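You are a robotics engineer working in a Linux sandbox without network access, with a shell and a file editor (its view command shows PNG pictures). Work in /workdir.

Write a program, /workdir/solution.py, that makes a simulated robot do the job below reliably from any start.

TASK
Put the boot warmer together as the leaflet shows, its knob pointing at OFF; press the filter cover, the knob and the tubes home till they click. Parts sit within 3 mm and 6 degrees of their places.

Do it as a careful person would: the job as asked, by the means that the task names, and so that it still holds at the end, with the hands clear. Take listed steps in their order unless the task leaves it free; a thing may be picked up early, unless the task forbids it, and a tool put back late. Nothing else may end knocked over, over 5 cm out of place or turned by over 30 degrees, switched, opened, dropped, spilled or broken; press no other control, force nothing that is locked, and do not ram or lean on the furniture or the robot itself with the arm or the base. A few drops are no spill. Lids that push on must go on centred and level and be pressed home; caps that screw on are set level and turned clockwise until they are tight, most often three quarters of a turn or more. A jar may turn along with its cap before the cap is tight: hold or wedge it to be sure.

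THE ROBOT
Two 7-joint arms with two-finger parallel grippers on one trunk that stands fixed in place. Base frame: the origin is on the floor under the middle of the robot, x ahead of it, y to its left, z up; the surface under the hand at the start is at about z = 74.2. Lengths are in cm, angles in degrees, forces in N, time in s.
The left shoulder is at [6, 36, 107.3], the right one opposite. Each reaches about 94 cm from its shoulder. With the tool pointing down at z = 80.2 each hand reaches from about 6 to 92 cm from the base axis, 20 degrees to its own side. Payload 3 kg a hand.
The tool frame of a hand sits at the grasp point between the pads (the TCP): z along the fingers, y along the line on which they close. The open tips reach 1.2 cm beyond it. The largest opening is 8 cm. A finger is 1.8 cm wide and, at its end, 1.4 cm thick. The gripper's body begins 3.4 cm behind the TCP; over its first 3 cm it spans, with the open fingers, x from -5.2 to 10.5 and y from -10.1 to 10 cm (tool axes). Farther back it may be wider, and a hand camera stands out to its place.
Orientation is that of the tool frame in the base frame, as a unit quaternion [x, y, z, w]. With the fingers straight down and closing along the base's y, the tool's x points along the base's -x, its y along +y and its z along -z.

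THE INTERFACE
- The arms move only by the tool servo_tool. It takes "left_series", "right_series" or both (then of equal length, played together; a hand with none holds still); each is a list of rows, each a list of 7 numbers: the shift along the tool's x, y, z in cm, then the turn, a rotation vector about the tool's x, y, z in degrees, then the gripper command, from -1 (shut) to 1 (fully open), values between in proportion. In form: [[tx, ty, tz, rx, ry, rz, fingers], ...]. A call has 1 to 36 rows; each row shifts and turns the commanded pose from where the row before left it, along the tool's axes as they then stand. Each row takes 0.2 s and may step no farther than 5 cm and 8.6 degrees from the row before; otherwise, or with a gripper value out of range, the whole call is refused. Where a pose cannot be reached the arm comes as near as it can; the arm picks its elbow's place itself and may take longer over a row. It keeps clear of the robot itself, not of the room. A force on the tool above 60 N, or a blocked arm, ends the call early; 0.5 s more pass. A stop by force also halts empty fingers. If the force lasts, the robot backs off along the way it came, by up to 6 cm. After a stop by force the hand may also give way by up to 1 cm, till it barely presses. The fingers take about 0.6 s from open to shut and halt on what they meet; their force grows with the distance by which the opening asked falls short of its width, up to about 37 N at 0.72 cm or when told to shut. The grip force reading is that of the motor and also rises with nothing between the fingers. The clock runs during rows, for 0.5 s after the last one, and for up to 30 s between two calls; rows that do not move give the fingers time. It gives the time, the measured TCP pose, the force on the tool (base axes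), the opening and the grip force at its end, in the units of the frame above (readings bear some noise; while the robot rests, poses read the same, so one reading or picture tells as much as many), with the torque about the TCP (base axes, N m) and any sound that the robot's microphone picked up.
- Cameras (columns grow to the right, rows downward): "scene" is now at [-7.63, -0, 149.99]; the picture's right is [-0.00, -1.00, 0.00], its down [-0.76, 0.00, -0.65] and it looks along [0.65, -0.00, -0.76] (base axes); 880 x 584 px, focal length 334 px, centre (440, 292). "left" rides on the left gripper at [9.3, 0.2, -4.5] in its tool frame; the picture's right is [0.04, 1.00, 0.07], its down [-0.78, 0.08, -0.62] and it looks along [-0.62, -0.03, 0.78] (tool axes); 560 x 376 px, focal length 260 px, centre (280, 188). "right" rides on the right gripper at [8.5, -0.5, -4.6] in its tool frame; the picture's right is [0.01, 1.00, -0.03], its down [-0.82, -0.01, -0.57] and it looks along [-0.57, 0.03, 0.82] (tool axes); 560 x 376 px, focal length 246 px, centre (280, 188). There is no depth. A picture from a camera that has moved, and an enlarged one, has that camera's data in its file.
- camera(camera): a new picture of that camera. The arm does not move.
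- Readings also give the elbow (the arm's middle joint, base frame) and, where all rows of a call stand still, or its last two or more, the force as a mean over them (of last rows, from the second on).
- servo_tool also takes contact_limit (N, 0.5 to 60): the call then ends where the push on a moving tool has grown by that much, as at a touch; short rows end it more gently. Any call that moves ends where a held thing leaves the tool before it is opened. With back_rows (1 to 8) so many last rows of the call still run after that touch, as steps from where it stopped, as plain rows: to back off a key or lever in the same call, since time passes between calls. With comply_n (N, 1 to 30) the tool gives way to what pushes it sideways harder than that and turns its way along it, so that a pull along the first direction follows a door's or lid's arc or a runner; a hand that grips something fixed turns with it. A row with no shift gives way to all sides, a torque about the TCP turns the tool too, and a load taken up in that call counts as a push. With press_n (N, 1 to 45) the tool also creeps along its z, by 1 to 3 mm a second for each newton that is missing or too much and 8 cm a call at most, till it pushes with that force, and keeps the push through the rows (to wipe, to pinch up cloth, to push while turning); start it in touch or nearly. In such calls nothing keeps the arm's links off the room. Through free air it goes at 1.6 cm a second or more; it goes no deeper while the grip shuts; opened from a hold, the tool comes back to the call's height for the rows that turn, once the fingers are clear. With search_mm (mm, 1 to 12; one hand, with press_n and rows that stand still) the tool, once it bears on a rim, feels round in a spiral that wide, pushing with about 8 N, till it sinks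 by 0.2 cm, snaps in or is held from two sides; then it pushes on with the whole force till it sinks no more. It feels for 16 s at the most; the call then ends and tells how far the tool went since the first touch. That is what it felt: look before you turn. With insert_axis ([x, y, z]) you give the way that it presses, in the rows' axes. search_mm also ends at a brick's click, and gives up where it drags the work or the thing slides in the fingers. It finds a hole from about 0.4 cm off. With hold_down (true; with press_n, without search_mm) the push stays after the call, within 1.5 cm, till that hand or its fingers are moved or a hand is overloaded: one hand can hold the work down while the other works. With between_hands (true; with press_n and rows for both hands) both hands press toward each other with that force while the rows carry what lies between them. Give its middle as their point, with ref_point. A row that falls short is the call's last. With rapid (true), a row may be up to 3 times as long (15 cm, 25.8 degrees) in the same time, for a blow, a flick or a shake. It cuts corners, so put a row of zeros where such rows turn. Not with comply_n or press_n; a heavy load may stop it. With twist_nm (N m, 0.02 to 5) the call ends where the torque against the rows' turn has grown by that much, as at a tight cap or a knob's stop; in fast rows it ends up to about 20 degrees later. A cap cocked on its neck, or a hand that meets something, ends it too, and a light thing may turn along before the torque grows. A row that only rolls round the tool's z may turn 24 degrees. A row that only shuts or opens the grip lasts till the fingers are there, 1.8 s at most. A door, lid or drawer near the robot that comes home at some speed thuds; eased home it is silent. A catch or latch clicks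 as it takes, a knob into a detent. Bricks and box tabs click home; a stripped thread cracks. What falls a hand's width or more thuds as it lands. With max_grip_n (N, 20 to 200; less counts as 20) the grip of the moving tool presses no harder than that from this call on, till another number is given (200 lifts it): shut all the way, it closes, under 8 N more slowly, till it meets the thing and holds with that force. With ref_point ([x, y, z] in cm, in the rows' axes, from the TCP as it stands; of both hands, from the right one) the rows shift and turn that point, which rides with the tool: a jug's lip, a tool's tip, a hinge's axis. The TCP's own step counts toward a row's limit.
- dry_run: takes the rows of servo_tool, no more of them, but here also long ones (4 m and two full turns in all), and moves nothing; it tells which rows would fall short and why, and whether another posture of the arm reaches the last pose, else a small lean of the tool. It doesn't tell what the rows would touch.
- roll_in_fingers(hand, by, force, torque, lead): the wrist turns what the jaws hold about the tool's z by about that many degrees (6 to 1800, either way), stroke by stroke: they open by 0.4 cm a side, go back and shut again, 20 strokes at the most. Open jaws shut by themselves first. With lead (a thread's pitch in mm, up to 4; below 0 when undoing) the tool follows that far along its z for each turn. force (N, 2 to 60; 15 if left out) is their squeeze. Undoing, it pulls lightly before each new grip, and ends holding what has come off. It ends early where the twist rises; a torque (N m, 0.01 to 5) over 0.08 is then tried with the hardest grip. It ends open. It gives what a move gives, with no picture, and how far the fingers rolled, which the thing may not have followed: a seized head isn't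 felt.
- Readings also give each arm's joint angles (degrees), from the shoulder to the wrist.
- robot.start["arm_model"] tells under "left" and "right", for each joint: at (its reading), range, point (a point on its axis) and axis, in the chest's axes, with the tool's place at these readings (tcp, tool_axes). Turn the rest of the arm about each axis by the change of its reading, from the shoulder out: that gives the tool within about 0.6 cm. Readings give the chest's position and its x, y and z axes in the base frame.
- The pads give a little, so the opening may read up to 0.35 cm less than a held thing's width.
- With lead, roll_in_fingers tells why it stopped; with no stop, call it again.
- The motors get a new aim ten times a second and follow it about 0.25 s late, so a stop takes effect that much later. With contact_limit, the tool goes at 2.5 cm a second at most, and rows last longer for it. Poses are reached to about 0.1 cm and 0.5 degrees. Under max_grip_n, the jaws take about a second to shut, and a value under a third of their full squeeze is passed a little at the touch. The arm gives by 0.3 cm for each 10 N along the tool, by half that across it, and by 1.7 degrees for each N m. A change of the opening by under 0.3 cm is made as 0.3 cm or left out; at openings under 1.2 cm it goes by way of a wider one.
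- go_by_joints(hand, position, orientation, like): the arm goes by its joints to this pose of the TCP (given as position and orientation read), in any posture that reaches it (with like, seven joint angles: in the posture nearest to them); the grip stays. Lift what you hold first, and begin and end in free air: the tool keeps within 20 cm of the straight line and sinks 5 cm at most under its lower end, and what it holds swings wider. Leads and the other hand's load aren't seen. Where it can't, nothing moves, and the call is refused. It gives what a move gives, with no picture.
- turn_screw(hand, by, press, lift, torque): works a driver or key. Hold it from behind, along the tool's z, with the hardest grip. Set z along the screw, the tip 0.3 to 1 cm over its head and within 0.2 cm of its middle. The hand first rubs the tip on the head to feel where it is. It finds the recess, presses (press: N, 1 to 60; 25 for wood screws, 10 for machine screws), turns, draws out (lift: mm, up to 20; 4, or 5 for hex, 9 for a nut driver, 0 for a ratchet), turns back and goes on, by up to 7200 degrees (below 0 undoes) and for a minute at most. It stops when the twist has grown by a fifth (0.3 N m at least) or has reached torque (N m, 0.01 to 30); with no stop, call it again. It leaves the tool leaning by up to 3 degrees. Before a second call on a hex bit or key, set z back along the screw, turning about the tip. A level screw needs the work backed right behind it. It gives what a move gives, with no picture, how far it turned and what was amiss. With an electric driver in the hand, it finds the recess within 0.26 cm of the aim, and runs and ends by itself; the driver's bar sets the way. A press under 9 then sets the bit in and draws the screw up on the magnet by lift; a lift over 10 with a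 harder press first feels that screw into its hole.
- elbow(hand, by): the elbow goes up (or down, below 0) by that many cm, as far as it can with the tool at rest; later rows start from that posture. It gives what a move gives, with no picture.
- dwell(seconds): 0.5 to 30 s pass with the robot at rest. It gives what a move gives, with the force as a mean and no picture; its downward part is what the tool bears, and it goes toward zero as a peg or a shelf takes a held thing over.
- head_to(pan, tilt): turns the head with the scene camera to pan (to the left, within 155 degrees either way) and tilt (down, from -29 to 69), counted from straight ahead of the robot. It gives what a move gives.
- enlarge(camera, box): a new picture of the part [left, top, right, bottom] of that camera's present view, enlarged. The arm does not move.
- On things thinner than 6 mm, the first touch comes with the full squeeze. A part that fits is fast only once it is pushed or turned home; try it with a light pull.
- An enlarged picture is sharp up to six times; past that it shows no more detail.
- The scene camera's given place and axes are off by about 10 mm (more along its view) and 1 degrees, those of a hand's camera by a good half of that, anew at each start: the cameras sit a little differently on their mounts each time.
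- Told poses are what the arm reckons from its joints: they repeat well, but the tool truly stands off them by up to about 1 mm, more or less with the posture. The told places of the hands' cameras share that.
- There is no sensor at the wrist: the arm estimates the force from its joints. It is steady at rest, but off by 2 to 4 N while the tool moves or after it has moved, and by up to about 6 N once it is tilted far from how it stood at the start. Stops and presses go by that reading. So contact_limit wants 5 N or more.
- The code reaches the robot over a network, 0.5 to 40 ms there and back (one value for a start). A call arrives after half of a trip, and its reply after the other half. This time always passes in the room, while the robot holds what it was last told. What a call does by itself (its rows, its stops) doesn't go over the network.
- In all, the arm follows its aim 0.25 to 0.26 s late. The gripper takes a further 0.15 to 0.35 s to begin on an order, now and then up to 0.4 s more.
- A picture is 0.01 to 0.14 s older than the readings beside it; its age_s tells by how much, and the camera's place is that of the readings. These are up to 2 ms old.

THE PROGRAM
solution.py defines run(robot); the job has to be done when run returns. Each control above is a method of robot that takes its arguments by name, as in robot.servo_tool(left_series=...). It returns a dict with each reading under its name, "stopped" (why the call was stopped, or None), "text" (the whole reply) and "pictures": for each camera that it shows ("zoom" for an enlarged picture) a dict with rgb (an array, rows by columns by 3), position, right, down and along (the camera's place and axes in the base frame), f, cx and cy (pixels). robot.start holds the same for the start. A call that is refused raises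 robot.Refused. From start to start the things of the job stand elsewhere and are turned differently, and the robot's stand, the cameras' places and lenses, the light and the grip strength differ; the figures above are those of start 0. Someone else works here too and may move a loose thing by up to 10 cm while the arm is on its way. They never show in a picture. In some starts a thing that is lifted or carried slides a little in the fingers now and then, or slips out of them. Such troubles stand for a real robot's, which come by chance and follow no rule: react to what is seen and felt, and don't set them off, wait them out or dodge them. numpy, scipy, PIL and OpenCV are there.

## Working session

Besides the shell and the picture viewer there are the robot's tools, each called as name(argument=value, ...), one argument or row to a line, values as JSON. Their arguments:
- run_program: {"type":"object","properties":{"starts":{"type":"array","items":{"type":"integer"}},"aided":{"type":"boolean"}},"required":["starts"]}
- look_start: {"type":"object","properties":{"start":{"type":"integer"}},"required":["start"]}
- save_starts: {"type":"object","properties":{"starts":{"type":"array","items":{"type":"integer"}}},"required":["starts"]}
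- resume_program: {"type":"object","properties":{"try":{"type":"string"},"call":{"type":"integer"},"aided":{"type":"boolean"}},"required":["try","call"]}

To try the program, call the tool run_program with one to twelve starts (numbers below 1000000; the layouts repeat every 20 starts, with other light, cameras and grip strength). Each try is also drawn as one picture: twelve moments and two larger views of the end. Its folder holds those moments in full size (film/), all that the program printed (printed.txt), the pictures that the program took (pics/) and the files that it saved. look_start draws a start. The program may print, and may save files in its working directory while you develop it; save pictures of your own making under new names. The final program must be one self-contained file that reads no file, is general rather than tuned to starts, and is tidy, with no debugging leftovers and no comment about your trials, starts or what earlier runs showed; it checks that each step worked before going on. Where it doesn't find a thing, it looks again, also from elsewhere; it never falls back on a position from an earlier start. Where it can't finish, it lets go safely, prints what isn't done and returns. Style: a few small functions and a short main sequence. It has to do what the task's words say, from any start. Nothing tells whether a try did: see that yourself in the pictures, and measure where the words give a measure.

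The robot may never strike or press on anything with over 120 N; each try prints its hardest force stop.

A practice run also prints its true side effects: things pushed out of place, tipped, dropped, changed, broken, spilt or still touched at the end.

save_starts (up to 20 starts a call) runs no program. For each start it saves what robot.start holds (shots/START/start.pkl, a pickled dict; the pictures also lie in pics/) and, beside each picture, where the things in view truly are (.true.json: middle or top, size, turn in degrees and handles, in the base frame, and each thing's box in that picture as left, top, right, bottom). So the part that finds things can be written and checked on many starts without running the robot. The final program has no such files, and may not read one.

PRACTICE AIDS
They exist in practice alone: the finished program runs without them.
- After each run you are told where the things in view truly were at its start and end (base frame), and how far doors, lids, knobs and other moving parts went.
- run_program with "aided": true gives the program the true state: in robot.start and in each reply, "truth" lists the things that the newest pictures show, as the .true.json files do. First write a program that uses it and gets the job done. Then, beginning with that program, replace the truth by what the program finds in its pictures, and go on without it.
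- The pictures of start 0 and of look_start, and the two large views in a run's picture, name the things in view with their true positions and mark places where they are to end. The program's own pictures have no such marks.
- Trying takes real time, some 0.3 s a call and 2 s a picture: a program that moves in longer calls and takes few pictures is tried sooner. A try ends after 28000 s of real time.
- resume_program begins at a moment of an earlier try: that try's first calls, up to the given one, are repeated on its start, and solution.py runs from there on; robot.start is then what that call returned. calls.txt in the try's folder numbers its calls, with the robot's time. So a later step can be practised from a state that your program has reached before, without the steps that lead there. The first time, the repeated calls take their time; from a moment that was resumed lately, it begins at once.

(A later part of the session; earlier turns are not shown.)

View /workdir/runs/071_start283/film.png

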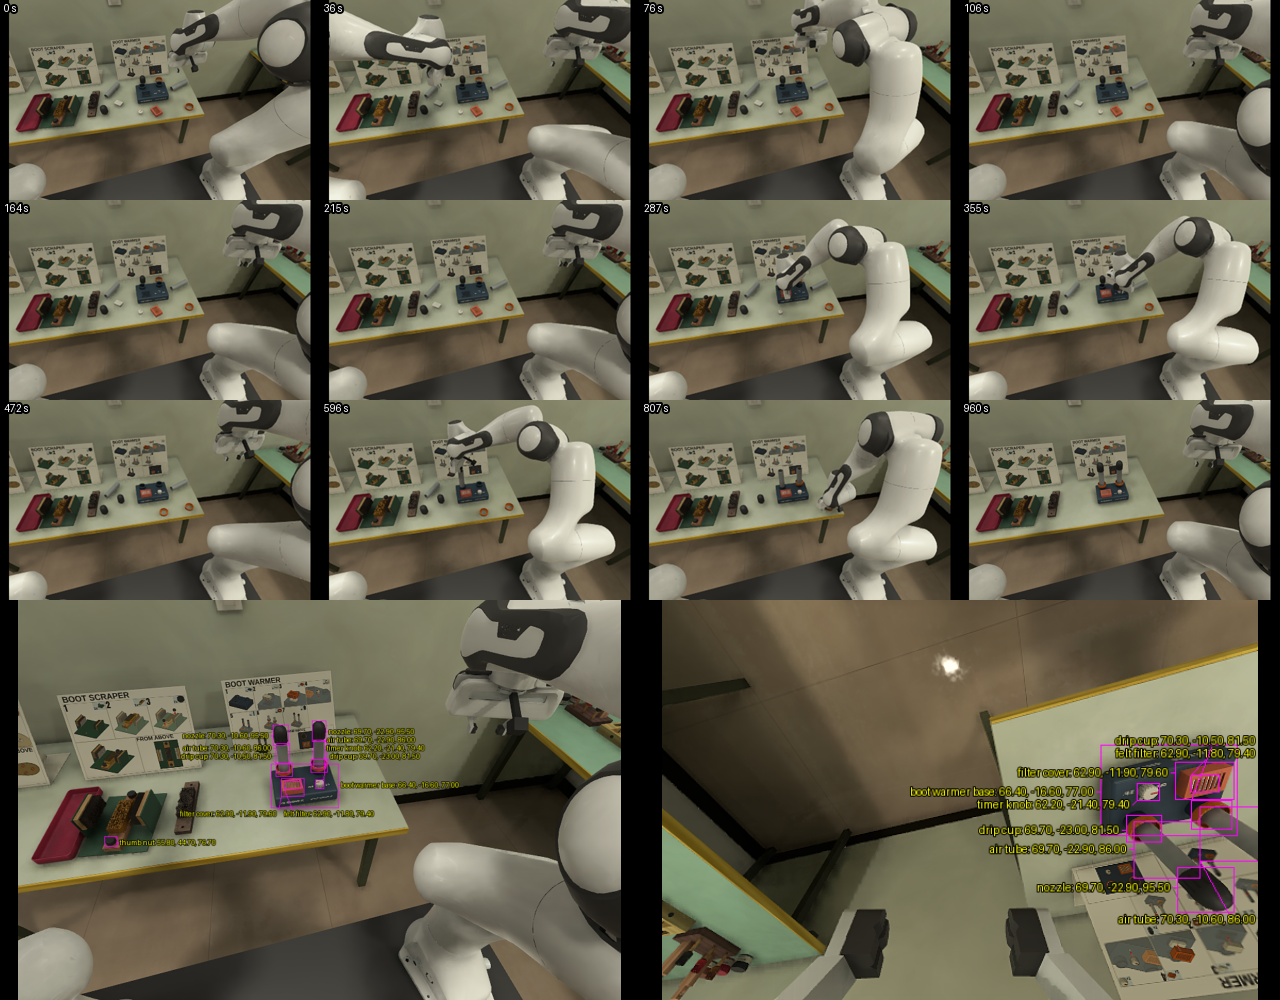

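run_program(
  starts=[288,289,290,291,292,293,294,295,296,297,298,299],
)

```text
start 288: the program ran to its end; ended at 847 s after 290 calls; force stops 0; side effects: none; picture: runs/072_start288/film.png
truly, at the start (base frame, cm): boot warmer base middle [66.8, 10.8, 77.3], turned -88.0 degrees; felt filter middle [51.6, 25.8, 74.5], turned -101.0 degrees; drip cup middle [78.2, 27.8, 74.4], turned 38.0 degrees; nozzle middle [53.4, 16.5, 77.2], turned 136.0 degrees; drip cup middle [51.2, -18.1, 74.4], turned 115.0 degrees; nozzle middle [76.4, -18.5, 77.2], turned -161.0 degrees; filter cover middle [49.0, -4.4, 74.7], turned 0.0 degrees; timer knob middle [67.5, -10.9, 74.5], turned 110.0 degrees; air tube middle [73.8, 37.7, 75.4], turned 75.0 degrees; air tube middle [81.4, 8.2, 75.4], turned -178.0 degrees; worn sole brush middle [57.2, 46.8, 75.6], turned -86.0 degrees; thumb nut middle [56.3, 67.2, 77.0], turned -97.0 degrees; boot scraper middle [65.9, 66.1, 78.3], turned -97.0 degrees; leaflet middle [95.7, 9.2, 86.1], turned -91.0 degrees; new sole brush middle [65.9, 66.1, 76.4], turned -97.0 degrees
truly, at the end (base frame, cm): boot warmer base middle [66.8, 10.8, 77.3], turned -88.0 degrees; felt filter middle [62.8, 15.2, 79.7], turned -87.0 degrees; drip cup middle [70.7, 4.8, 81.8], turned 71.0 degrees; nozzle middle [70.1, 17.2, 95.8], turned 107.0 degrees; drip cup middle [70.0, 17.2, 81.8], turned 151.0 degrees; nozzle middle [70.7, 4.8, 95.8], turned -126.0 degrees; filter cover middle [62.8, 15.2, 79.9], turned 92.0 degrees; timer knob middle [63.0, 5.7, 79.7], turned -87.0 degrees; air tube middle [70.1, 17.2, 86.3], turned 92.0 degrees; air tube middle [70.6, 4.8, 86.3], turned 77.0 degrees; worn sole brush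 middle [57.2, 46.8, 75.6], turned -86.0 degrees
truly, parts that move: light switch rocker turns from -7 (shut) to 7 (open) degrees: 7 at the start, 7 to 7 on the way, 7 at the end
Setback: the tube does not lie as it was seen.
Setback: the nozzle does not lie as it was seen.
The boot warmer is put together.

start 289: the program ran to its end; ended at 656 s after 253 calls; force stops 0; side effects: none; picture: runs/072_start289/film.png
truly, at the start (base frame, cm): boot warmer base middle [57.1, -9.2, 77.5], turned 6.0 degrees; felt filter middle [48.0, 14.3, 74.8], turned 111.0 degrees; drip cup middle [59.9, 5.6, 74.7], turned 51.0 degrees; nozzle middle [70.5, 18.4, 77.4], turned -91.0 degrees; drip cup middle [38.1, -10.5, 74.7], turned -94.0 degrees; nozzle middle [38.0, -19.8, 77.4], turned 52.0 degrees; filter cover middle [46.1, 3.0, 75.0], turned 43.0 degrees; timer knob middle [60.6, -34.1, 74.8], turned -140.0 degrees; air tube middle [49.5, 22.7, 75.6], turned 177.0 degrees; air tube middle [44.7, -27.9, 75.6], turned -1.0 degrees; worn sole brush middle [59.0, 31.3, 76.0], turned -92.0 degrees; boot scraper middle [51.9, 50.3, 78.7], turned -105.0 degrees; new sole brush middle [51.9, 50.3, 76.8], turned -105.0 degrees; thumb nut middle [61.4, 47.8, 77.4], turned -105.0 degrees; thumb nut middle [42.3, 52.8, 77.4], turned -105.0 degrees; leaflet middle [87.9, -1.7, 88.1], turned -95.0 degrees
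truly, at the end (base frame, cm): boot warmer base middle [57.1, -9.2, 77.5], turned 6.0 degrees; felt filter middle [53.1, -13.4, 79.9], turned 6.0 degrees; drip cup middle [50.7, -6.3, 82.0], turned 10.0 degrees; nozzle middle [62.9, -5.0, 95.8], turned 88.0 degrees; drip cup middle [62.8, -5.0, 82.0], turned -11.0 degrees; nozzle middle [50.7, -6.3, 95.8], turned 88.0 degrees; filter cover middle [53.1, -13.4, 80.2], turned 6.0 degrees; timer knob middle [62.4, -12.6, 79.9], turned 4.0 degrees; air tube middle [62.8, -5.0, 86.4], turned -84.0 degrees; air tube middle [50.7, -6.3, 86.4], turned -84.0 degrees; thumb nut middle [42.3, 52.8, 77.4], turned -105.0 degrees; boot scraper middle [51.9, 50.3, 78.7], turned -105.0 degrees; new sole brush middle [51.9, 50.3, 76.8], turned -105.0 degrees; thumb nut middle [61.4, 47.8, 77.4], turned -105.0 degrees
Setback: the nozzle slipped.
The boot warmer is put together.

start 290: the program ran to its end; ended at 657 s after 249 calls; force stops 0; side effects: none; picture: runs/072_start290/film.png
truly, at the start (base frame, cm): boot warmer base middle [58.7, 2.0, 78.9], turned -81.0 degrees; felt filter middle [43.7, 14.3, 75.9], turned -158.0 degrees; drip cup middle [62.9, -24.3, 75.8], turned -117.0 degrees; nozzle middle [65.1, 21.7, 78.8], turned 94.0 degrees; drip cup middle [38.1, -23.0, 75.8], turned 81.0 degrees; nozzle middle [41.9, 4.7, 78.8], turned 89.0 degrees; filter cover middle [53.7, 20.5, 76.2], turned -73.0 degrees; timer knob middle [49.2, -18.0, 75.9], turned -71.0 degrees; air tube middle [48.8, 31.5, 76.9], turned -83.0 degrees; air tube middle [62.5, -17.0, 82.9], turned 38.0 degrees; worn sole brush middle [60.0, 41.3, 77.0], turned -102.0 degrees; boot scraper middle [63.1, 58.3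, 79.7], turned -93.0 degrees; thumb nut middle [53.5, 58.9, 78.3], turned -93.0 degrees; new sole brush middle [63.1, 58.3, 77.8], turned -93.0 degrees; thumb nut middle [72.7, 57.8, 78.3], turned -93.0 degrees; leaflet middle [86.0, -2.7, 88.3], turned -84.0 degrees
truly, at the end (base frame, cm): boot warmer base middle [58.7, 1.5, 78.9], turned -80.0 degrees; felt filter middle [53.9, 5.6, 81.4], turned -80.0 degrees; drip cup middle [63.6, -4.3, 83.7], turned -100.0 degrees; nozzle middle [61.3, 8.7, 98.5], turned 75.0 degrees; drip cup middle [61.2, 8.8, 83.7], turned 148.0 degrees; nozzle middle [63.7, -4.2, 98.5], turned 21.0 degrees; filter cover middle [53.9, 5.5, 81.7], turned 100.0 degrees; timer knob middle [55.5, -4.4, 81.4], turned -80.0 degrees; air tube middle [61.3, 8.7, 88.4], turned -50.0 degrees; air tube middle [63.6, -4.2, 88.4], turned 44.0 degrees; thumb nut middle [53.5, 58.9, 78.3], turned -93.0 degrees; boot scraper middle [63.1, 58.3, 79.7], turned -93.0 degrees
The boot warmer is put together.

start 291: the program ran to its end; ended at 686 s after 257 calls; force stops 0; side effects: none; picture: runs/072_start291/film.png
truly, at the start (base frame, cm): boot warmer base middle [66.8, 5.0, 77.9], turned -165.0 degrees; felt filter middle [59.4, -25.5, 75.3], turned -159.0 degrees; drip cup middle [55.4, 18.6, 75.2], turned -115.0 degrees; nozzle middle [46.9, 13.9, 77.8], turned 34.0 degrees; drip cup middle [75.8, -11.0, 75.2], turned 9.0 degrees; nozzle middle [67.9, -29.9, 77.8], turned -136.0 degrees; filter cover middle [58.8, -8.8, 75.5], turned -9.0 degrees; timer knob middle [58.0, -33.4, 75.3], turned -2.0 degrees; air tube middle [72.8, 21.2, 76.1], turned 61.0 degrees; air tube middle [79.1, -26.4, 76.1], turned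 -174.0 degrees; worn sole brush middle [56.2, 30.1, 76.5], turned -76.0 degrees; thumb nut middle [43.1, 49.5, 77.8], turned -87.0 degrees; boot scraper middle [52.6, 50.1, 79.1], turned -87.0 degrees; new sole brush middle [52.6, 50.1, 77.2], turned -87.0 degrees; thumb nut middle [62.1, 50.6, 77.8], turned -87.0 degrees
truly, at the end (base frame, cm): boot warmer base middle [66.8, 5.0, 77.9], turned -165.0 degrees; drip cup middle [62.0, 0.3, 82.2], turned -100.0 degrees; nozzle middle [62.1, 0.2, 95.4], turned 20.0 degrees; drip cup middle [73.4, 3.1, 82.2], turned -20.0 degrees; nozzle middle [73.4, 3.2, 95.4], turned -144.0 degrees; filter cover middle [70.1, 9.5, 80.4], turned 14.0 degrees; timer knob middle [61.3, 7.4, 80.2], turned -165.0 degrees; air tube middle [73.4, 3.1, 86.4], turned 89.0 degrees; air tube middle [62.0, 0.2, 86.4], turned -71.0 degrees; thumb nut middle [43.1, 49.5, 77.8], turned -87.0 degrees; boot scraper middle [52.6, 50.1, 79.1], turned -87.0 degrees; new sole brush middle [52.6, 50.1, 77.2], turned -87.0 degrees; thumb nut middle [62.1, 50.6, 77.8], turned -87.0 degrees
Setback: the nozzle does not lie as it was seen.
The boot warmer is put together.

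start 292: the program ran to its end; ended at 648 s after 245 calls; force stops 0; side effects: none; picture: runs/072_start292/film.png
truly, at the start (base frame, cm): boot warmer base middle [65.4, 14.9, 77.5], turned -95.0 degrees; felt filter middle [46.0, 35.6, 74.9], turned -101.0 degrees; drip cup middle [63.4, -13.2, 74.8], turned 150.0 degrees; nozzle middle [55.9, 34.9, 77.5], turned -94.0 degrees; drip cup middle [50.6, -9.4, 74.8], turned -80.0 degrees; nozzle middle [63.9, -2.2, 77.5], turned -18.0 degrees; filter cover middle [81.8, -7.7, 75.1], turned 157.0 degrees; timer knob middle [72.0, 33.6, 74.9], turned -173.0 degrees; air tube middle [71.9, 39.6, 75.7], turned -82.0 degrees; air tube middle [83.3, 4.7, 75.7], turned 169.0 degrees; worn sole brush middle [63.4, 50.4, 76.1], turned -87.0 degrees; boot scraper middle [56.1, 65.1, 78.7], turned -85.0 degrees; new sole brush middle [56.1, 65.1, 76.9], turned -85.0 degrees; thumb nut middle [46.5, 64.2, 77.4], turned -85.0 degrees; thumb nut middle [65.6, 66.0, 77.4], turned -85.0 degrees
truly, at the end (base frame, cm): boot warmer base middle [65.4, 14.9, 77.5], turned -95.0 degrees; felt filter middle [62.2, 19.4, 79.8], turned -96.0 degrees; drip cup middle [68.2, 8.7, 81.8], turned -158.0 degrees; nozzle middle [68.3, 8.8, 95.0], turned -65.0 degrees; drip cup middle [69.3, 20.4, 81.8], turned -29.0 degrees; nozzle middle [69.3, 20.3, 95.0], turned -6.0 degrees; filter cover middle [62.2, 19.4, 80.0], turned 85.0 degrees; timer knob middle [61.2, 10.5, 79.8], turned -95.0 degrees; air tube middle [69.3, 20.4, 86.0], turned 69.0 degrees; air tube middle [68.2, 8.7, 86.0], turned -110.0 degrees; thumb nut middle [46.5, 64.2, 77.4], turned -85.0 degrees; boot scraper middle [56.1, 65.1, 78.7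], turned -85.0 degrees; new sole brush middle [56.1, 65.1, 76.9], turned -85.0 degrees
truly, parts that move: light switch rocker turns from -7 (shut) to 7 (open) degrees: 7 at the start, 7 to 7 on the way, 7 at the end
The boot warmer is put together.

start 293: the program ran to its end; ended at 772 s after 279 calls; force stops 0; side effects: none; picture: runs/072_start293/film.png
truly, at the start (base frame, cm): boot warmer base middle [62.7, 3.3, 77.6], turned -82.0 degrees; felt filter middle [57.5, 19.9, 74.9], turned 55.0 degrees; drip cup middle [44.8, 14.6, 74.9], turned -64.0 degrees; nozzle middle [60.3, 29.1, 77.6], turned -97.0 degrees; drip cup middle [50.0, -23.4, 74.9], turned -149.0 degrees; nozzle middle [74.8, 6.5, 77.6], turned 125.0 degrees; filter cover middle [47.4, -6.0, 75.2], turned -158.0 degrees; timer knob middle [53.7, -12.3, 74.9], turned -98.0 degrees; air tube middle [70.1, 27.4, 75.8], turned -171.0 degrees; air tube middle [66.4, -18.5, 75.8], turned 73.0 degrees; worn sole brush middle [50.4, 37.6, 76.2], turned -82.0 degrees; thumb nut middle [41.0, 53.4, 77.5], turned -63.0 degrees; boot scraper middle [49.8, 57.9, 78.9], turned -63.0 degrees; new sole brush middle [49.8, 57.9, 77.0], turned -63.0 degrees; thumb nut middle [58.7, 62.4, 77.5], turned -63.0 degrees; leaflet middle [90.9, 0.0, 86.8], turned -80.0 degrees
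truly, at the end (base frame, cm): boot warmer base middle [62.4, 3.9, 77.6], turned -82.0 degrees; felt filter middle [58.2, 7.7, 80.0], turned 98.0 degrees; drip cup middle [66.7, -1.6, 82.0], turned -76.0 degrees; nozzle middle [66.7, -1.6, 95.6], turned -101.0 degrees; drip cup middle [64.9, 10.4, 82.0], turned -107.0 degrees; nozzle middle [65.0, 10.3, 95.6], turned 58.0 degrees; filter cover middle [58.1, 7.7, 80.2], turned -81.0 degrees; timer knob middle [59.2, -1.5, 80.0], turned -82.0 degrees; air tube middle [65.0, 10.3, 86.4], turned 66.0 degrees; air tube middle [66.7, -1.6, 86.4], turned -82.0 degrees; thumb nut middle [41.0, 53.4, 77.5], turned -63.0 degrees; boot scraper middle [49.8, 57.9, 78.9], turned -63.0 degrees; new sole brush middle [49.8, 57.9, 77.0], turned -63.0 degrees; worn sole brush middle [50.4, 37.6, 76.2], turned -82.0 degrees; thumb nut middle [58.7, 62.4, 77.5], turned -63.0 degrees
truly, parts that move: light switch rocker turns from -7 (shut) to 7 (open) degrees: 7 at the start, 7 to 7 on the way, 7 at the end
Setback: the fingers missed the cup.
The boot warmer is put together.

start 294: the program ran to its end; ended at 795 s after 286 calls; force stops 0; side effects: none; picture: runs/072_start294/film.png
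truly, at the start (base frame, cm): boot warmer base middle [64.3, 2.4, 78.1], turned -76.0 degrees; felt filter middle [58.6, 21.4, 75.3], turned -32.0 degrees; drip cup middle [45.8, -24.8, 75.3], turned -117.0 degrees; nozzle middle [49.1, 14.0, 78.1], turned 50.0 degrees; drip cup middle [43.4, -8.5, 75.3], turned 163.0 degrees; nozzle middle [64.1, -18.5, 78.1], turned -19.0 degrees; filter cover middle [55.8, -16.0, 75.6], turned -90.0 degrees; timer knob middle [68.9, 20.0, 75.3], turned 104.0 degrees; air tube middle [77.9, -1.7, 81.9], turned -18.0 degrees; air tube middle [77.1, -16.1, 76.2], turned 0.0 degrees; worn sole brush middle [56.8, 41.3, 76.6], turned -91.0 degrees; leaflet middle [92.1, 3.8, 87.7], turned -92.0 degrees
truly, at the end (base frame, cm): boot warmer base middle [64.3, 2.4, 78.1], turned -76.0 degrees; felt filter middle [59.6, 5.9, 80.5], turned -76.0 degrees; drip cup middle [69.3, -2.7, 82.7], turned -56.0 degrees; nozzle middle [69.3, -2.8, 96.6], turned 29.0 degrees; drip cup middle [66.3, 9.4, 82.7], turned -145.0 degrees; nozzle middle [66.3, 9.3, 96.6], turned -97.0 degrees; filter cover middle [59.6, 5.9, 80.8], turned -76.0 degrees; timer knob middle [61.7, -3.4, 80.6], turned -76.0 degrees; air tube middle [66.3, 9.3, 87.1], turned -79.0 degrees; air tube middle [69.3, -2.7, 87.1], turned -24.0 degrees; thumb nut middle [46.1, 59.6, 78.0], turned -85.0 degrees; boot scraper middle [56.2, 60.4, 79.4], turned -85.0 degrees; new sole brush middle [56.2, 60.4, 77.4], turned -85.0 degrees; worn sole brush middle [56.8, 41.3, 76.6], turned -91.0 degrees
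truly, parts that move: light switch rocker turns from -7 (shut) to 7 (open) degrees: 7 at the start, 7 to 7 on the way, 7 at the end
Setback: the cover slipped.
The boot warmer is put together.

start 295: the program ran to its end; ended at 758 s after 277 calls; force stops 0; side effects: none; picture: runs/072_start295/film.png
truly, at the start (base frame, cm): boot warmer base middle [48.0, -14.7, 78.0], turned -17.0 degrees; felt filter middle [30.5, 3.3, 75.0], turned -45.0 degrees; drip cup middle [48.5, 13.0, 75.0], turned 69.0 degrees; nozzle middle [44.4, 0.8, 77.9], turned 59.0 degrees; drip cup middle [39.9, -34.9, 75.0], turned -80.0 degrees; nozzle middle [33.4, -26.7, 77.9], turned -142.0 degrees; filter cover middle [29.2, -13.3, 75.3], turned 58.0 degrees; timer knob middle [25.4, -40.0, 75.0], turned 71.0 degrees; air tube middle [61.3, 9.0, 76.0], turned 130.0 degrees; air tube middle [46.7, -27.1, 82.0], turned 26.0 degrees; worn sole brush middle [52.7, 22.5, 76.2], turned -87.0 degrees; thumb nut middle [59.2, 38.4, 77.5], turned -97.0 degrees; boot scraper middle [49.5, 39.6, 78.9], turned -97.0 degrees; new sole brush middle [49.5, 39.6, 77.0], turned -97.0 degrees; thumb nut middle [39.7, 40.7, 77.5], turned -97.0 degrees; leaflet middle [81.2, 38.9, 88.3], turned -96.0 degrees
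truly, at the end (base frame, cm): boot warmer base middle [48.0, -14.7, 78.0], turned -17.0 degrees; felt filter middle [42.3, -17.3, 80.5], turned -17.0 degrees; drip cup middle [55.3, -13.0, 82.8], turned 71.0 degrees; nozzle middle [42.8, -9.3, 97.5], turned 66.0 degrees; drip cup middle [42.9, -9.2, 82.8], turned -124.0 degrees; nozzle middle [55.3, -13.0, 97.5], turned -60.0 degrees; filter cover middle [42.3, -17.2, 80.8], turned -16.0 degrees; timer knob middle [51.8, -20.3, 80.5], turned -17.0 degrees; air tube middle [55.3, -13.0, 87.5], turned 58.0 degrees; air tube middle [42.8, -9.2, 87.5], turned 40.0 degrees; thumb nut middle [39.7, 40.7, 77.5], turned -97.0 degrees; boot scraper middle [49.5, 39.6, 78.9], turned -97.0 degrees; new sole brush middle [49.5, 39.6, 77.0], turned -97.0 degrees
The boot warmer is put together.

start 296: the program ran to its end; ended at 633 s after 243 calls; force stops 0; side effects: none; picture: runs/072_start296/film.png
truly, at the start (base frame, cm): boot warmer base middle [60.6, -19.8, 77.0], turned -95.0 degrees; felt filter middle [43.3, 21.8, 74.4], turned -154.0 degrees; drip cup middle [38.9, -14.8, 74.3], turned 150.0 degrees; nozzle middle [64.0, 12.1, 76.9], turned 156.0 degrees; drip cup middle [45.2, -20.7, 74.3], turned -19.0 degrees; nozzle middle [45.4, -13.3, 76.9], turned 133.0 degrees; filter cover middle [47.3, -31.2, 74.6], turned 97.0 degrees; timer knob middle [43.6, 9.0, 74.4], turned -99.0 degrees; air tube middle [53.3, -1.7, 75.2], turned 84.0 degrees; air tube middle [65.4, -40.0, 75.2], turned 35.0 degrees
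truly, at the end (base frame, cm): boot warmer base middle [60.6, -19.8, 77.0], turned -95.0 degrees; felt filter middle [57.5, -15.2, 79.3], turned -95.0 degrees; drip cup middle [64.5, -14.2, 81.3], turned -138.0 degrees; nozzle middle [64.4, -14.2, 94.5], turned 169.0 degrees; drip cup middle [63.5, -25.9, 81.3], turned 58.0 degrees; nozzle middle [63.5, -26.0, 94.5], turned 49.0 degrees; filter cover middle [57.4, -15.3, 79.5], turned 85.0 degrees; timer knob middle [56.5, -24.2, 79.3], turned -95.0 degrees; air tube middle [64.5, -14.3, 85.5], turned -96.0 degrees; air tube middle [63.5, -25.9, 85.5], turned -95.0 degrees; thumb nut middle [52.0, 48.5, 76.9], turned -101.0 degrees; boot scraper middle [61.6, 46.6, 78.3], turned -101.0 degrees
truly, parts that move: light switch rocker turns from -7 (shut) to 7 (open) degrees: 7 at the start, 7 to 7 on the way, 7 at the end
The boot warmer is put together.

start 297: the program ran to its end; ended at 807 s after 292 calls; force stops 0; side effects: none; picture: runs/072_start297/film.png
truly, at the start (base frame, cm): boot warmer base middle [51.6, 5.2, 76.8], turned -81.0 degrees; felt filter middle [40.5, -14.9, 74.1], turned 78.0 degrees; drip cup middle [64.2, -14.4, 74.1], turned -124.0 degrees; nozzle middle [39.3, 24.8, 76.7], turned -176.0 degrees; drip cup middle [54.6, -10.7, 74.1], turned -109.0 degrees; nozzle middle [40.0, -6.4, 76.7], turned -148.0 degrees; filter cover middle [37.8, 6.1, 74.3], turned -41.0 degrees; timer knob middle [32.1, 34.5, 74.1], turned 75.0 degrees; air tube middle [52.0, 27.4, 75.0], turned -143.0 degrees; air tube middle [66.6, 6.2, 75.0], turned 1.0 degrees; leaflet middle [82.3, 18.0, 86.9], turned -91.0 degrees; worn sole brush middle [39.7, 41.7, 75.4],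 turned -100.0 degrees
truly, at the end (base frame, cm): boot warmer base middle [51.6, 5.3, 76.8], turned -80.0 degrees; felt filter middle [47.3, 8.9, 79.1], turned 100.0 degrees; drip cup middle [56.1, 0.0, 81.2], turned -114.0 degrees; nozzle middle [54.1, 11.8, 94.7], turned 151.0 degrees; drip cup middle [54.1, 11.7, 81.2], turned -67.0 degrees; nozzle middle [56.1, -0.1, 94.7], turned -122.0 degrees; filter cover middle [47.2, 8.9, 79.4], turned -80.0 degrees; timer knob middle [48.6, -0.2, 79.1], turned -81.0 degrees; air tube middle [54.0, 11.7, 85.5], turned 40.0 degrees; air tube middle [56.0, -0.1, 85.5], turned 162.0 degrees; thumb nut middle [37.2, 59.3, 76.8], turned -80.0 degrees; boot scraper middle [47.0, 60.9, 78.1], turned -80.0 degrees; worn sole brush middle [39.7, 41.7, 75.4], turned -100.0 degrees; new sole brush middle [47.0, 60.9, 76.2], turned -80.0 degrees; thumb nut middle [56.9, 62.6, 76.8], turned -80.0 degrees
Setback: the fingers missed the knob.
The boot warmer is put together.

start 298: the program ran to its end; ended at 715 s after 262 calls; force stops 0; side effects: none; picture: runs/072_start298/film.png
truly, at the start (base frame, cm): boot warmer base middle [57.2, 0.2, 77.9], turned -99.0 degrees; felt filter middle [61.6, -18.7, 74.9], turned -97.0 degrees; drip cup middle [70.4, -24.6, 74.9], turned -31.0 degrees; nozzle middle [72.2, 11.6, 77.8], turned 151.0 degrees; drip cup middle [40.2, -0.5, 74.9], turned 81.0 degrees; nozzle middle [60.0, -26.3, 77.8], turned -31.0 degrees; filter cover middle [67.9, 18.9, 75.2], turned -15.0 degrees; timer knob middle [45.1, -24.8, 74.9], turned -59.0 degrees; air tube middle [48.2, 21.2, 75.9], turned -114.0 degrees; air tube middle [39.9, -15.2, 75.9], turned -33.0 degrees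; worn sole brush middle [59.2, 38.6, 76.1], turned -86.0 degrees; thumb nut middle [57.8, 56.3, 77.4], turned -92.0 degrees; boot scraper middle [48.1, 56.6, 78.7], turned -92.0 degrees; leaflet middle [87.0, -3.0, 86.5], turned -91.0 degrees; leaflet middle [83.2, 57.7, 86.5], turned -87.0 degrees; new sole brush middle [48.1, 56.6, 76.8], turned -92.0 degrees
truly, at the end (base frame, cm): boot warmer base middle [57.2, 0.2, 77.9], turned -99.0 degrees; felt filter middle [54.0, 5.5, 80.4], turned -99.0 degrees; drip cup middle [59.9, -6.8, 82.7], turned -9.0 degrees; nozzle middle [61.9, 6.1, 97.5], turned 139.0 degrees; drip cup middle [62.0, 6.0, 82.7], turned 30.0 degrees; nozzle middle [59.9, -6.8, 97.5], turned -16.0 degrees; filter cover middle [54.0, 5.6, 80.7], turned -99.0 degrees; timer knob middle [52.1, -4.3, 80.4], turned -99.0 degrees; air tube middle [62.0, 6.1, 87.4], turned -84.0 degrees; air tube middle [59.9, -6.8, 87.4], turned -85.0 degrees; thumb nut middle [38.4, 57.0, 77.4], turned -92.0 degrees; boot scraper middle [48.1, 56.6, 78.7], turned -92.0 degrees; new sole brush middle [48.1, 56.6, 76.8], turned -92.0 degrees; thumb nut middle [57.8, 56.3, 77.4], turned -92.0 degrees
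The boot warmer is put together.

start 299: the program ran to its end; ended at 668 s after 256 calls; force stops 0; side effects: none; picture: runs/072_start299/film.png
truly, at the start (base frame, cm): boot warmer base middle [62.1, -9.0, 78.2], turned -102.0 degrees; felt filter middle [62.9, 9.1, 75.5], turned 105.0 degrees; drip cup middle [74.3, -16.8, 75.5], turned -103.0 degrees; nozzle middle [50.6, 10.0, 78.1], turned -9.0 degrees; drip cup middle [59.2, -30.3, 75.5], turned -98.0 degrees; nozzle middle [71.6, -39.8, 78.1], turned 30.0 degrees; filter cover middle [49.4, -8.9, 75.8], turned -7.0 degrees; timer knob middle [57.3, 20.8, 75.5], turned 96.0 degrees; air tube middle [76.5, 12.9, 76.4], turned -68.0 degrees; air tube middle [44.5, -33.7, 76.4], turned 142.0 degrees; worn sole brush middle [58.6, 27.3, 76.9], turned -90.0 degrees
truly, at the end (base frame, cm): boot warmer base middle [62.1, -9.0, 78.2], turned -102.0 degrees; felt filter middle [59.5, -4.1, 80.4], turned 77.0 degrees; drip cup middle [66.7, -4.1, 82.4], turned -55.0 degrees; nozzle middle [64.2, -15.3, 95.5], turned -36.0 degrees; drip cup middle [64.1, -15.3, 82.4], turned -105.0 degrees; nozzle middle [66.6, -4.1, 95.5], turned 48.0 degrees; filter cover middle [59.5, -4.1, 80.6], turned 78.0 degrees; timer knob middle [57.4, -12.7, 80.4], turned -102.0 degrees; air tube middle [64.1, -15.3, 86.6], turned -72.0 degrees; air tube middle [66.6, -4.0, 86.6], turned -87.0 degrees; thumb nut middle [46.7, 43.6, 78.2], turned -81.0 degrees; boot scraper middle [56.5, 45.2, 79.6], turned -81.0 degrees; new sole brush middle [56.5, 45.2, 77.6], turned -81.0 degrees
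truly, parts that move: light switch rocker turns from -7 (shut) to 7 (open) degrees: 7 at the start, 7 to 7 on the way, 7 at the end
The boot warmer is put together.
```

```bash
cd /workdir/dev; python3 ends.py <<'EOF'
288 66.8 10.8 77.3 -88|62.8 15.2 79.7 -87|62.8 15.2 79.9 92|63.0 5.7 79.7 -87|70.1 17.2 86.3|70.6 4.8 86.3|70.7 4.8 81.8|70.0 17.2 81.8|70.1 17.2 95.8|70.7 4.8 95.8
289 57.1 -9.2 77.5 6|53.1 -13.4 79.9 6|53.1 -13.4 80.2 6|62.4 -12.6 79.9 4|62.8 -5.0 86.4|50.7 -6.3 86.4|50.7 -6.3 82.0|62.8 -5.0 82.0|62.9 -5.0 95.8|50.7 -6.3 95.8
290 58.7 1.5 78.9 -80|53.9 5.6 81.4 -80|53.9 5.5 81.7 100|55.5 -4.4 81.4 -80|61.3 8.7 88.4|63.6 -4.2 88.4|63.6 -4.3 83.7|61.2 8.8 83.7|61.3 8.7 98.5|63.7 -4.2 98.5
291 66.8 5.0 77.9 -165|70.1 9.5 80.2 14|70.1 9.5 80.4 14|61.3 7.4 80.2 -165|73.4 3.1 86.4|62.0 0.2 86.4|62.0 0.3 82.2|73.4 3.1 82.2|62.1 0.2 95.4|73.4 3.2 95.4
292 65.4 14.9 77.5 -95|62.2 19.4 79.8 -96|62.2 19.4 80.0 85|61.2 10.5 79.8 -95|69.3 20.4 86.0|68.2 8.7 86.0|68.2 8.7 81.8|69.3 20.4 81.8|68.3 8.8 95.0|69.3 20.3 95.0
293 62.4 3.9 77.6 -82|58.2 7.7 80.0 98|58.1 7.7 80.2 -81|59.2 -1.5 80.0 -82|65.0 10.3 86.4|66.7 -1.6 86.4|66.7 -1.6 82.0|64.9 10.4 82.0|66.7 -1.6 95.6|65.0 10.3 95.6
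294 64.3 2.4 78.1 -76|59.6 5.9 80.5 -76|59.6 5.9 80.8 -76|61.7 -3.4 80.6 -76|66.3 9.3 87.1|69.3 -2.7 87.1|69.3 -2.7 82.7|66.3 9.4 82.7|69.3 -2.8 96.6|66.3 9.3 96.6
295 48.0 -14.7 78.0 -17|42.3 -17.3 80.5 -17|42.3 -17.2 80.8 -16|51.8 -20.3 80.5 -17|55.3 -13.0 87.5|42.8 -9.2 87.5|55.3 -13.0 82.8|42.9 -9.2 82.8|42.8 -9.3 97.5|55.3 -13.0 97.5
296 60.6 -19.8 77.0 -95|57.5 -15.2 79.3 -95|57.4 -15.3 79.5 85|56.5 -24.2 79.3 -95|64.5 -14.3 85.5|63.5 -25.9 85.5|64.5 -14.2 81.3|63.5 -25.9 81.3|64.4 -14.2 94.5|63.5 -26.0 94.5
297 51.6 5.3 76.8 -80|47.3 8.9 79.1 100|47.2 8.9 79.4 -80|48.6 -0.2 79.1 -81|54.0 11.7 85.5|56.0 -0.1 85.5|56.1 0.0 81.2|54.1 11.7 81.2|54.1 11.8 94.7|56.1 -0.1 94.7
298 57.2 0.2 77.9 -99|54.0 5.5 80.4 -99|54.0 5.6 80.7 -99|52.1 -4.3 80.4 -99|62.0 6.1 87.4|59.9 -6.8 87.4|59.9 -6.8 82.7|62.0 6.0 82.7|61.9 6.1 97.5|59.9 -6.8 97.5
299 62.1 -9.0 78.2 -102|59.5 -4.1 80.4 77|59.5 -4.1 80.6 78|57.4 -12.7 80.4 -102|64.1 -15.3 86.6|66.6 -4.0 86.6|66.7 -4.1 82.4|64.1 -15.3 82.4|64.2 -15.3 95.5|66.6 -4.1 95.5
EOF
cd /workdir; cat runs/07[12]_start*/printed.txt | sort | uniq -c; grep -l "slipped" runs/07[12]_start*/printed.txt; md5sum solution.py runs/071_start276/solution.py runs/072_start299/solution.py; ls runs/072_start291/pics | grep png | sed -n 1,60p | tr '\n' ' '; cat dev/cs.py
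```

```text
288 scale 1.152 worst 2.1 mm (cup) dz mm [0.1, -0.3, 0.2, 0.1, 0.1, -0.3, -0.3, -0.0, -0.0] yaw felt/cover/knob 1.0 0.0 1.0 True
289 scale 1.139 worst 1.1 mm (cover) dz mm [0.4, 1.0, 0.5, 0.2, 0.2, 0.2, 0.2, 0.1, 0.1] yaw felt/cover/knob 0.0 0.0 -2.0 True
290 scale 1.221 worst 2.2 mm (cup) dz mm [-0.3, 0.1, -0.2, -0.2, -0.2, 0.0, 0.0, -0.1, -0.1] yaw felt/cover/knob 0.0 0.0 0.0 True
291 scale 1.091 worst 1.3 mm (felt) dz mm [0.4, 0.1, 0.5, -0.1, -0.1, 0.1, 0.1, -0.2, -0.2] yaw felt/cover/knob -1.0 -1.0 0.0 True
292 scale 1.089 worst 1.3 mm (nozzle) dz mm [0.4, 0.1, 0.5, 0.1, 0.1, 0.2, 0.2, 0.2, 0.2] yaw felt/cover/knob -1.0 0.0 0.0 True
293 scale 1.121 worst 1.5 mm (cup) dz mm [0.7, 0.4, 0.8, 0.5, 0.5, -0.1, -0.1, -0.1, -0.1] yaw felt/cover/knob 0.0 1.0 0.0 True
294 scale 1.153 worst 1.3 mm (cup) dz mm [0.1, 0.6, 1.2, 0.0, 0.0, 0.7, 0.7, -0.3, -0.3] yaw felt/cover/knob 0.0 0.0 0.0 True
295 scale 1.214 worst 1.7 mm (felt) dz mm [-0.2, 0.3, -0.1, 0.3, 0.3, 0.3, 0.3, 0.1, 0.1] yaw felt/cover/knob 0.0 1.0 0.0 True
296 scale 1.089 worst 1.3 mm (nozzle) dz mm [0.4, 0.1, 0.5, 0.0, 0.0, 0.2, 0.2, 0.0, 0.0] yaw felt/cover/knob 0.0 0.0 0.0 True
297 scale 1.115 worst 1.5 mm (cup) dz mm [-0.1, 0.5, -0.0, 0.0, 0.0, 0.2, 0.2, -0.1, -0.1] yaw felt/cover/knob 0.0 0.0 -1.0 True
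298 scale 1.218 worst 1.5 mm (knob) dz mm [-0.3, 0.2, -0.2, 0.0, 0.0, 0.1, 0.1, 0.4, 0.4] yaw felt/cover/knob 0.0 0.0 0.0 True
299 scale 1.075 worst 1.4 mm (knob) dz mm [-0.3, -0.6, -0.2, 0.1, 0.1, -0.3, -0.3, 0.3, 0.3] yaw felt/cover/knob -1.0 0.0 0.0 True
      1 Setback: the cover slipped.
      2 Setback: the cup slipped.
      1 Setback: the felt does not sit well in the fingers.
      1 Setback: the fingers missed the cup.
      2 Setback: the fingers missed the knob.
      2 Setback: the nozzle does not lie as it was seen.
      1 Setback: the nozzle slipped.
      6 Setback: the tube does not lie as it was seen.
      1 Setback: the tube does not sit well in the fingers.
      1 Setback: the tube slipped.
     24 The boot warmer is put together.
runs/071_start283/printed.txt
runs/072_start289/printed.txt
runs/072_start294/printed.txt
f733bf16e928888b38e3bbcbe836060c  solution.py
f733bf16e928888b38e3bbcbe836060c  runs/071_start276/solution.py
f733bf16e928888b38e3bbcbe836060c  runs/072_start299/solution.py
000_left.png 000_right.png 000_scene.png 001_left.png 002_right.png 003_scene.png 007_zoom.png 011_zoom.png 015_zoom.png 018_zoom.png 021_zoom.png 024_zoom.png 031_zoom.png 034_zoom.png 036_zoom.png 039_zoom.png 043_zoom.png 048_zoom.png 050_zoom.png 052_zoom.png 061_zoom.png 062_zoom.png 064_zoom.png 065_zoom.png 069_zoom.png 075_zoom.png 079_zoom.png 089_zoom.png 090_zoom.png 093_zoom.png 100_zoom.png 112_zoom.png 113_zoom.png 115_zoom.png 124_zoom.png 136_zoom.png 137_zoom.png 146_zoom.png 147_zoom.png 151_zoom.png 159_zoom.png 170_zoom.png 171_zoom.png 172_zoom.png 180_zoom.png 181_zoom.png 183_zoom.png 190_zoom.png 191_zoom.png 192_zoom.png 204_zoom.png 205_zoom.png 216_zoom.png 217_zoom.png 219_zoom.png 225_zoom.png 232_zoom.png 233_zoom.png 237_zoom.png 243_zoom.png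 import glob,cv2,numpy as np,sys,json
# cs.py RUN from to [cols] : contact sheet of a try's own pictures
d='/workdir/runs/'+sys.argv[1]; a,b=int(sys.argv[2]),int(sys.argv[3]); c=int(sys.argv[4]) if len(sys.argv)>4 else 6; w=1620//c
ims=[]
for f in sorted(glob.glob(d+'/pics/*zoom.png')):
    n=int(f[-12:-9])
    if a<=n<=b:
        im=cv2.resize(cv2.imread(f),(w,w*2//3),interpolation=cv2.INTER_AREA); cv2.putText(im,str(n),(4,16),0,.55,(0,255,0),2); ims.append(im)
while len(ims)%c: ims.append(ims[0]*0)
cv2.imwrite('/tmp/v.png',np.vstack([np.hstack(ims[i:i+c]) for i in range(0,len(ims),c)])); print(len(ims))
```

```bash
cd /workdir/dev; python3 cs.py 072_start291 61 93 4; cd ..; md5sum solution.py; python3 dev/tidy.py; grep -niE "truth|aided|open\(|imwrite|pickle|trial|debug|start [0-9]" solution.py | head
```

```text
12
f733bf16e928888b38e3bbcbe836060c  solution.py
unused ['run']
undefined []
long []
prints ['print(f"Setback: {trouble}.")', 'print("Not done: the base could not be located, so nothing was fitted.")', 'print(f"Not done: {\'; \'.join(faults)}." if faults else "The boot warmer is put together.")']
files []
longest [(25, 'get_bearings'), (24, 'solve'), (24, 'grasps'), (22, 'match_edges'), (22, 'look_closely'), (22, 'aim')]
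```

View /tmp/v.png

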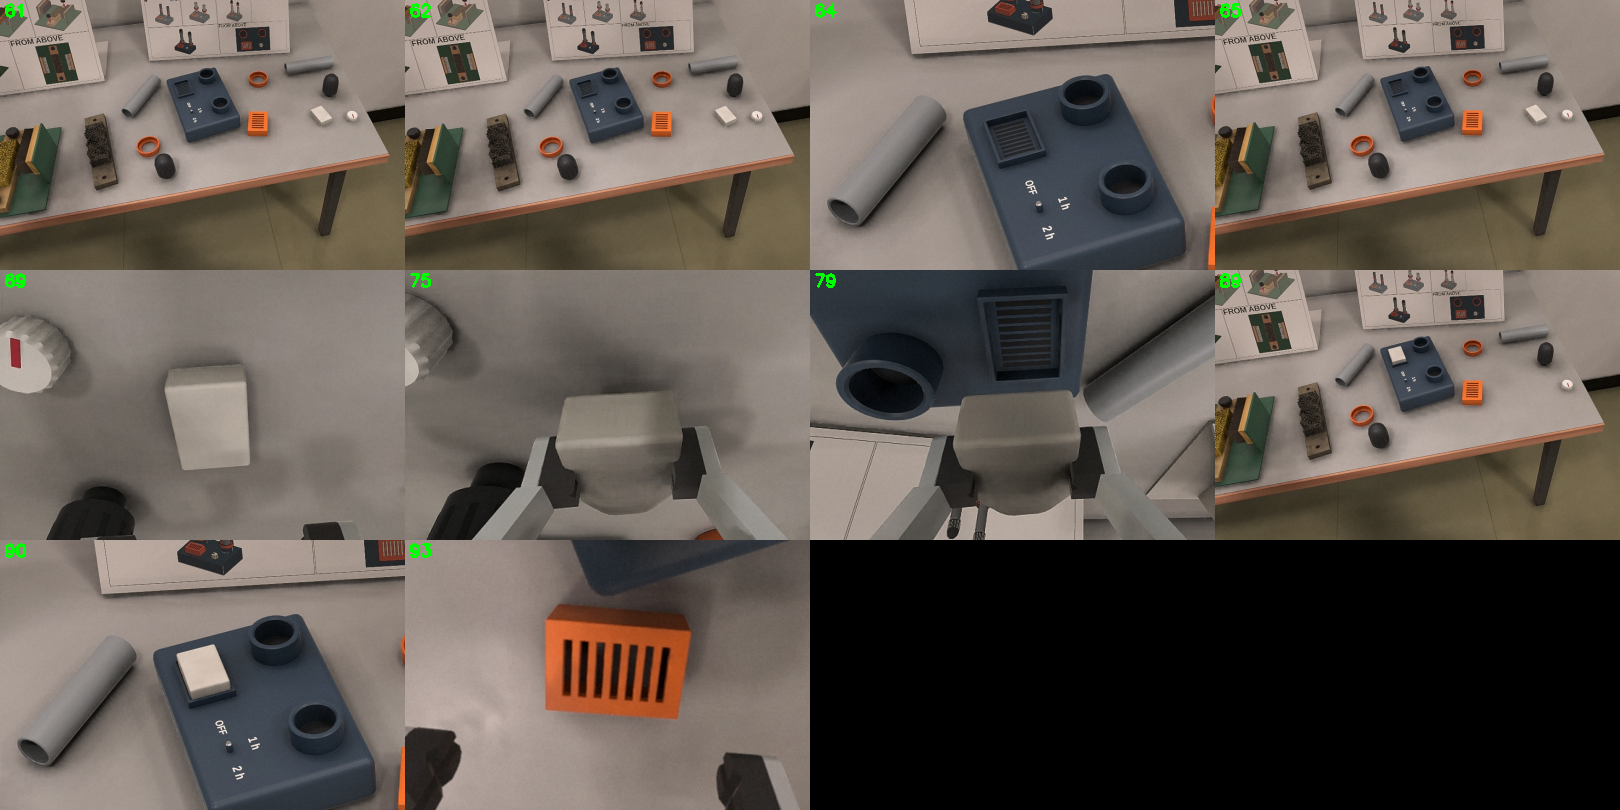

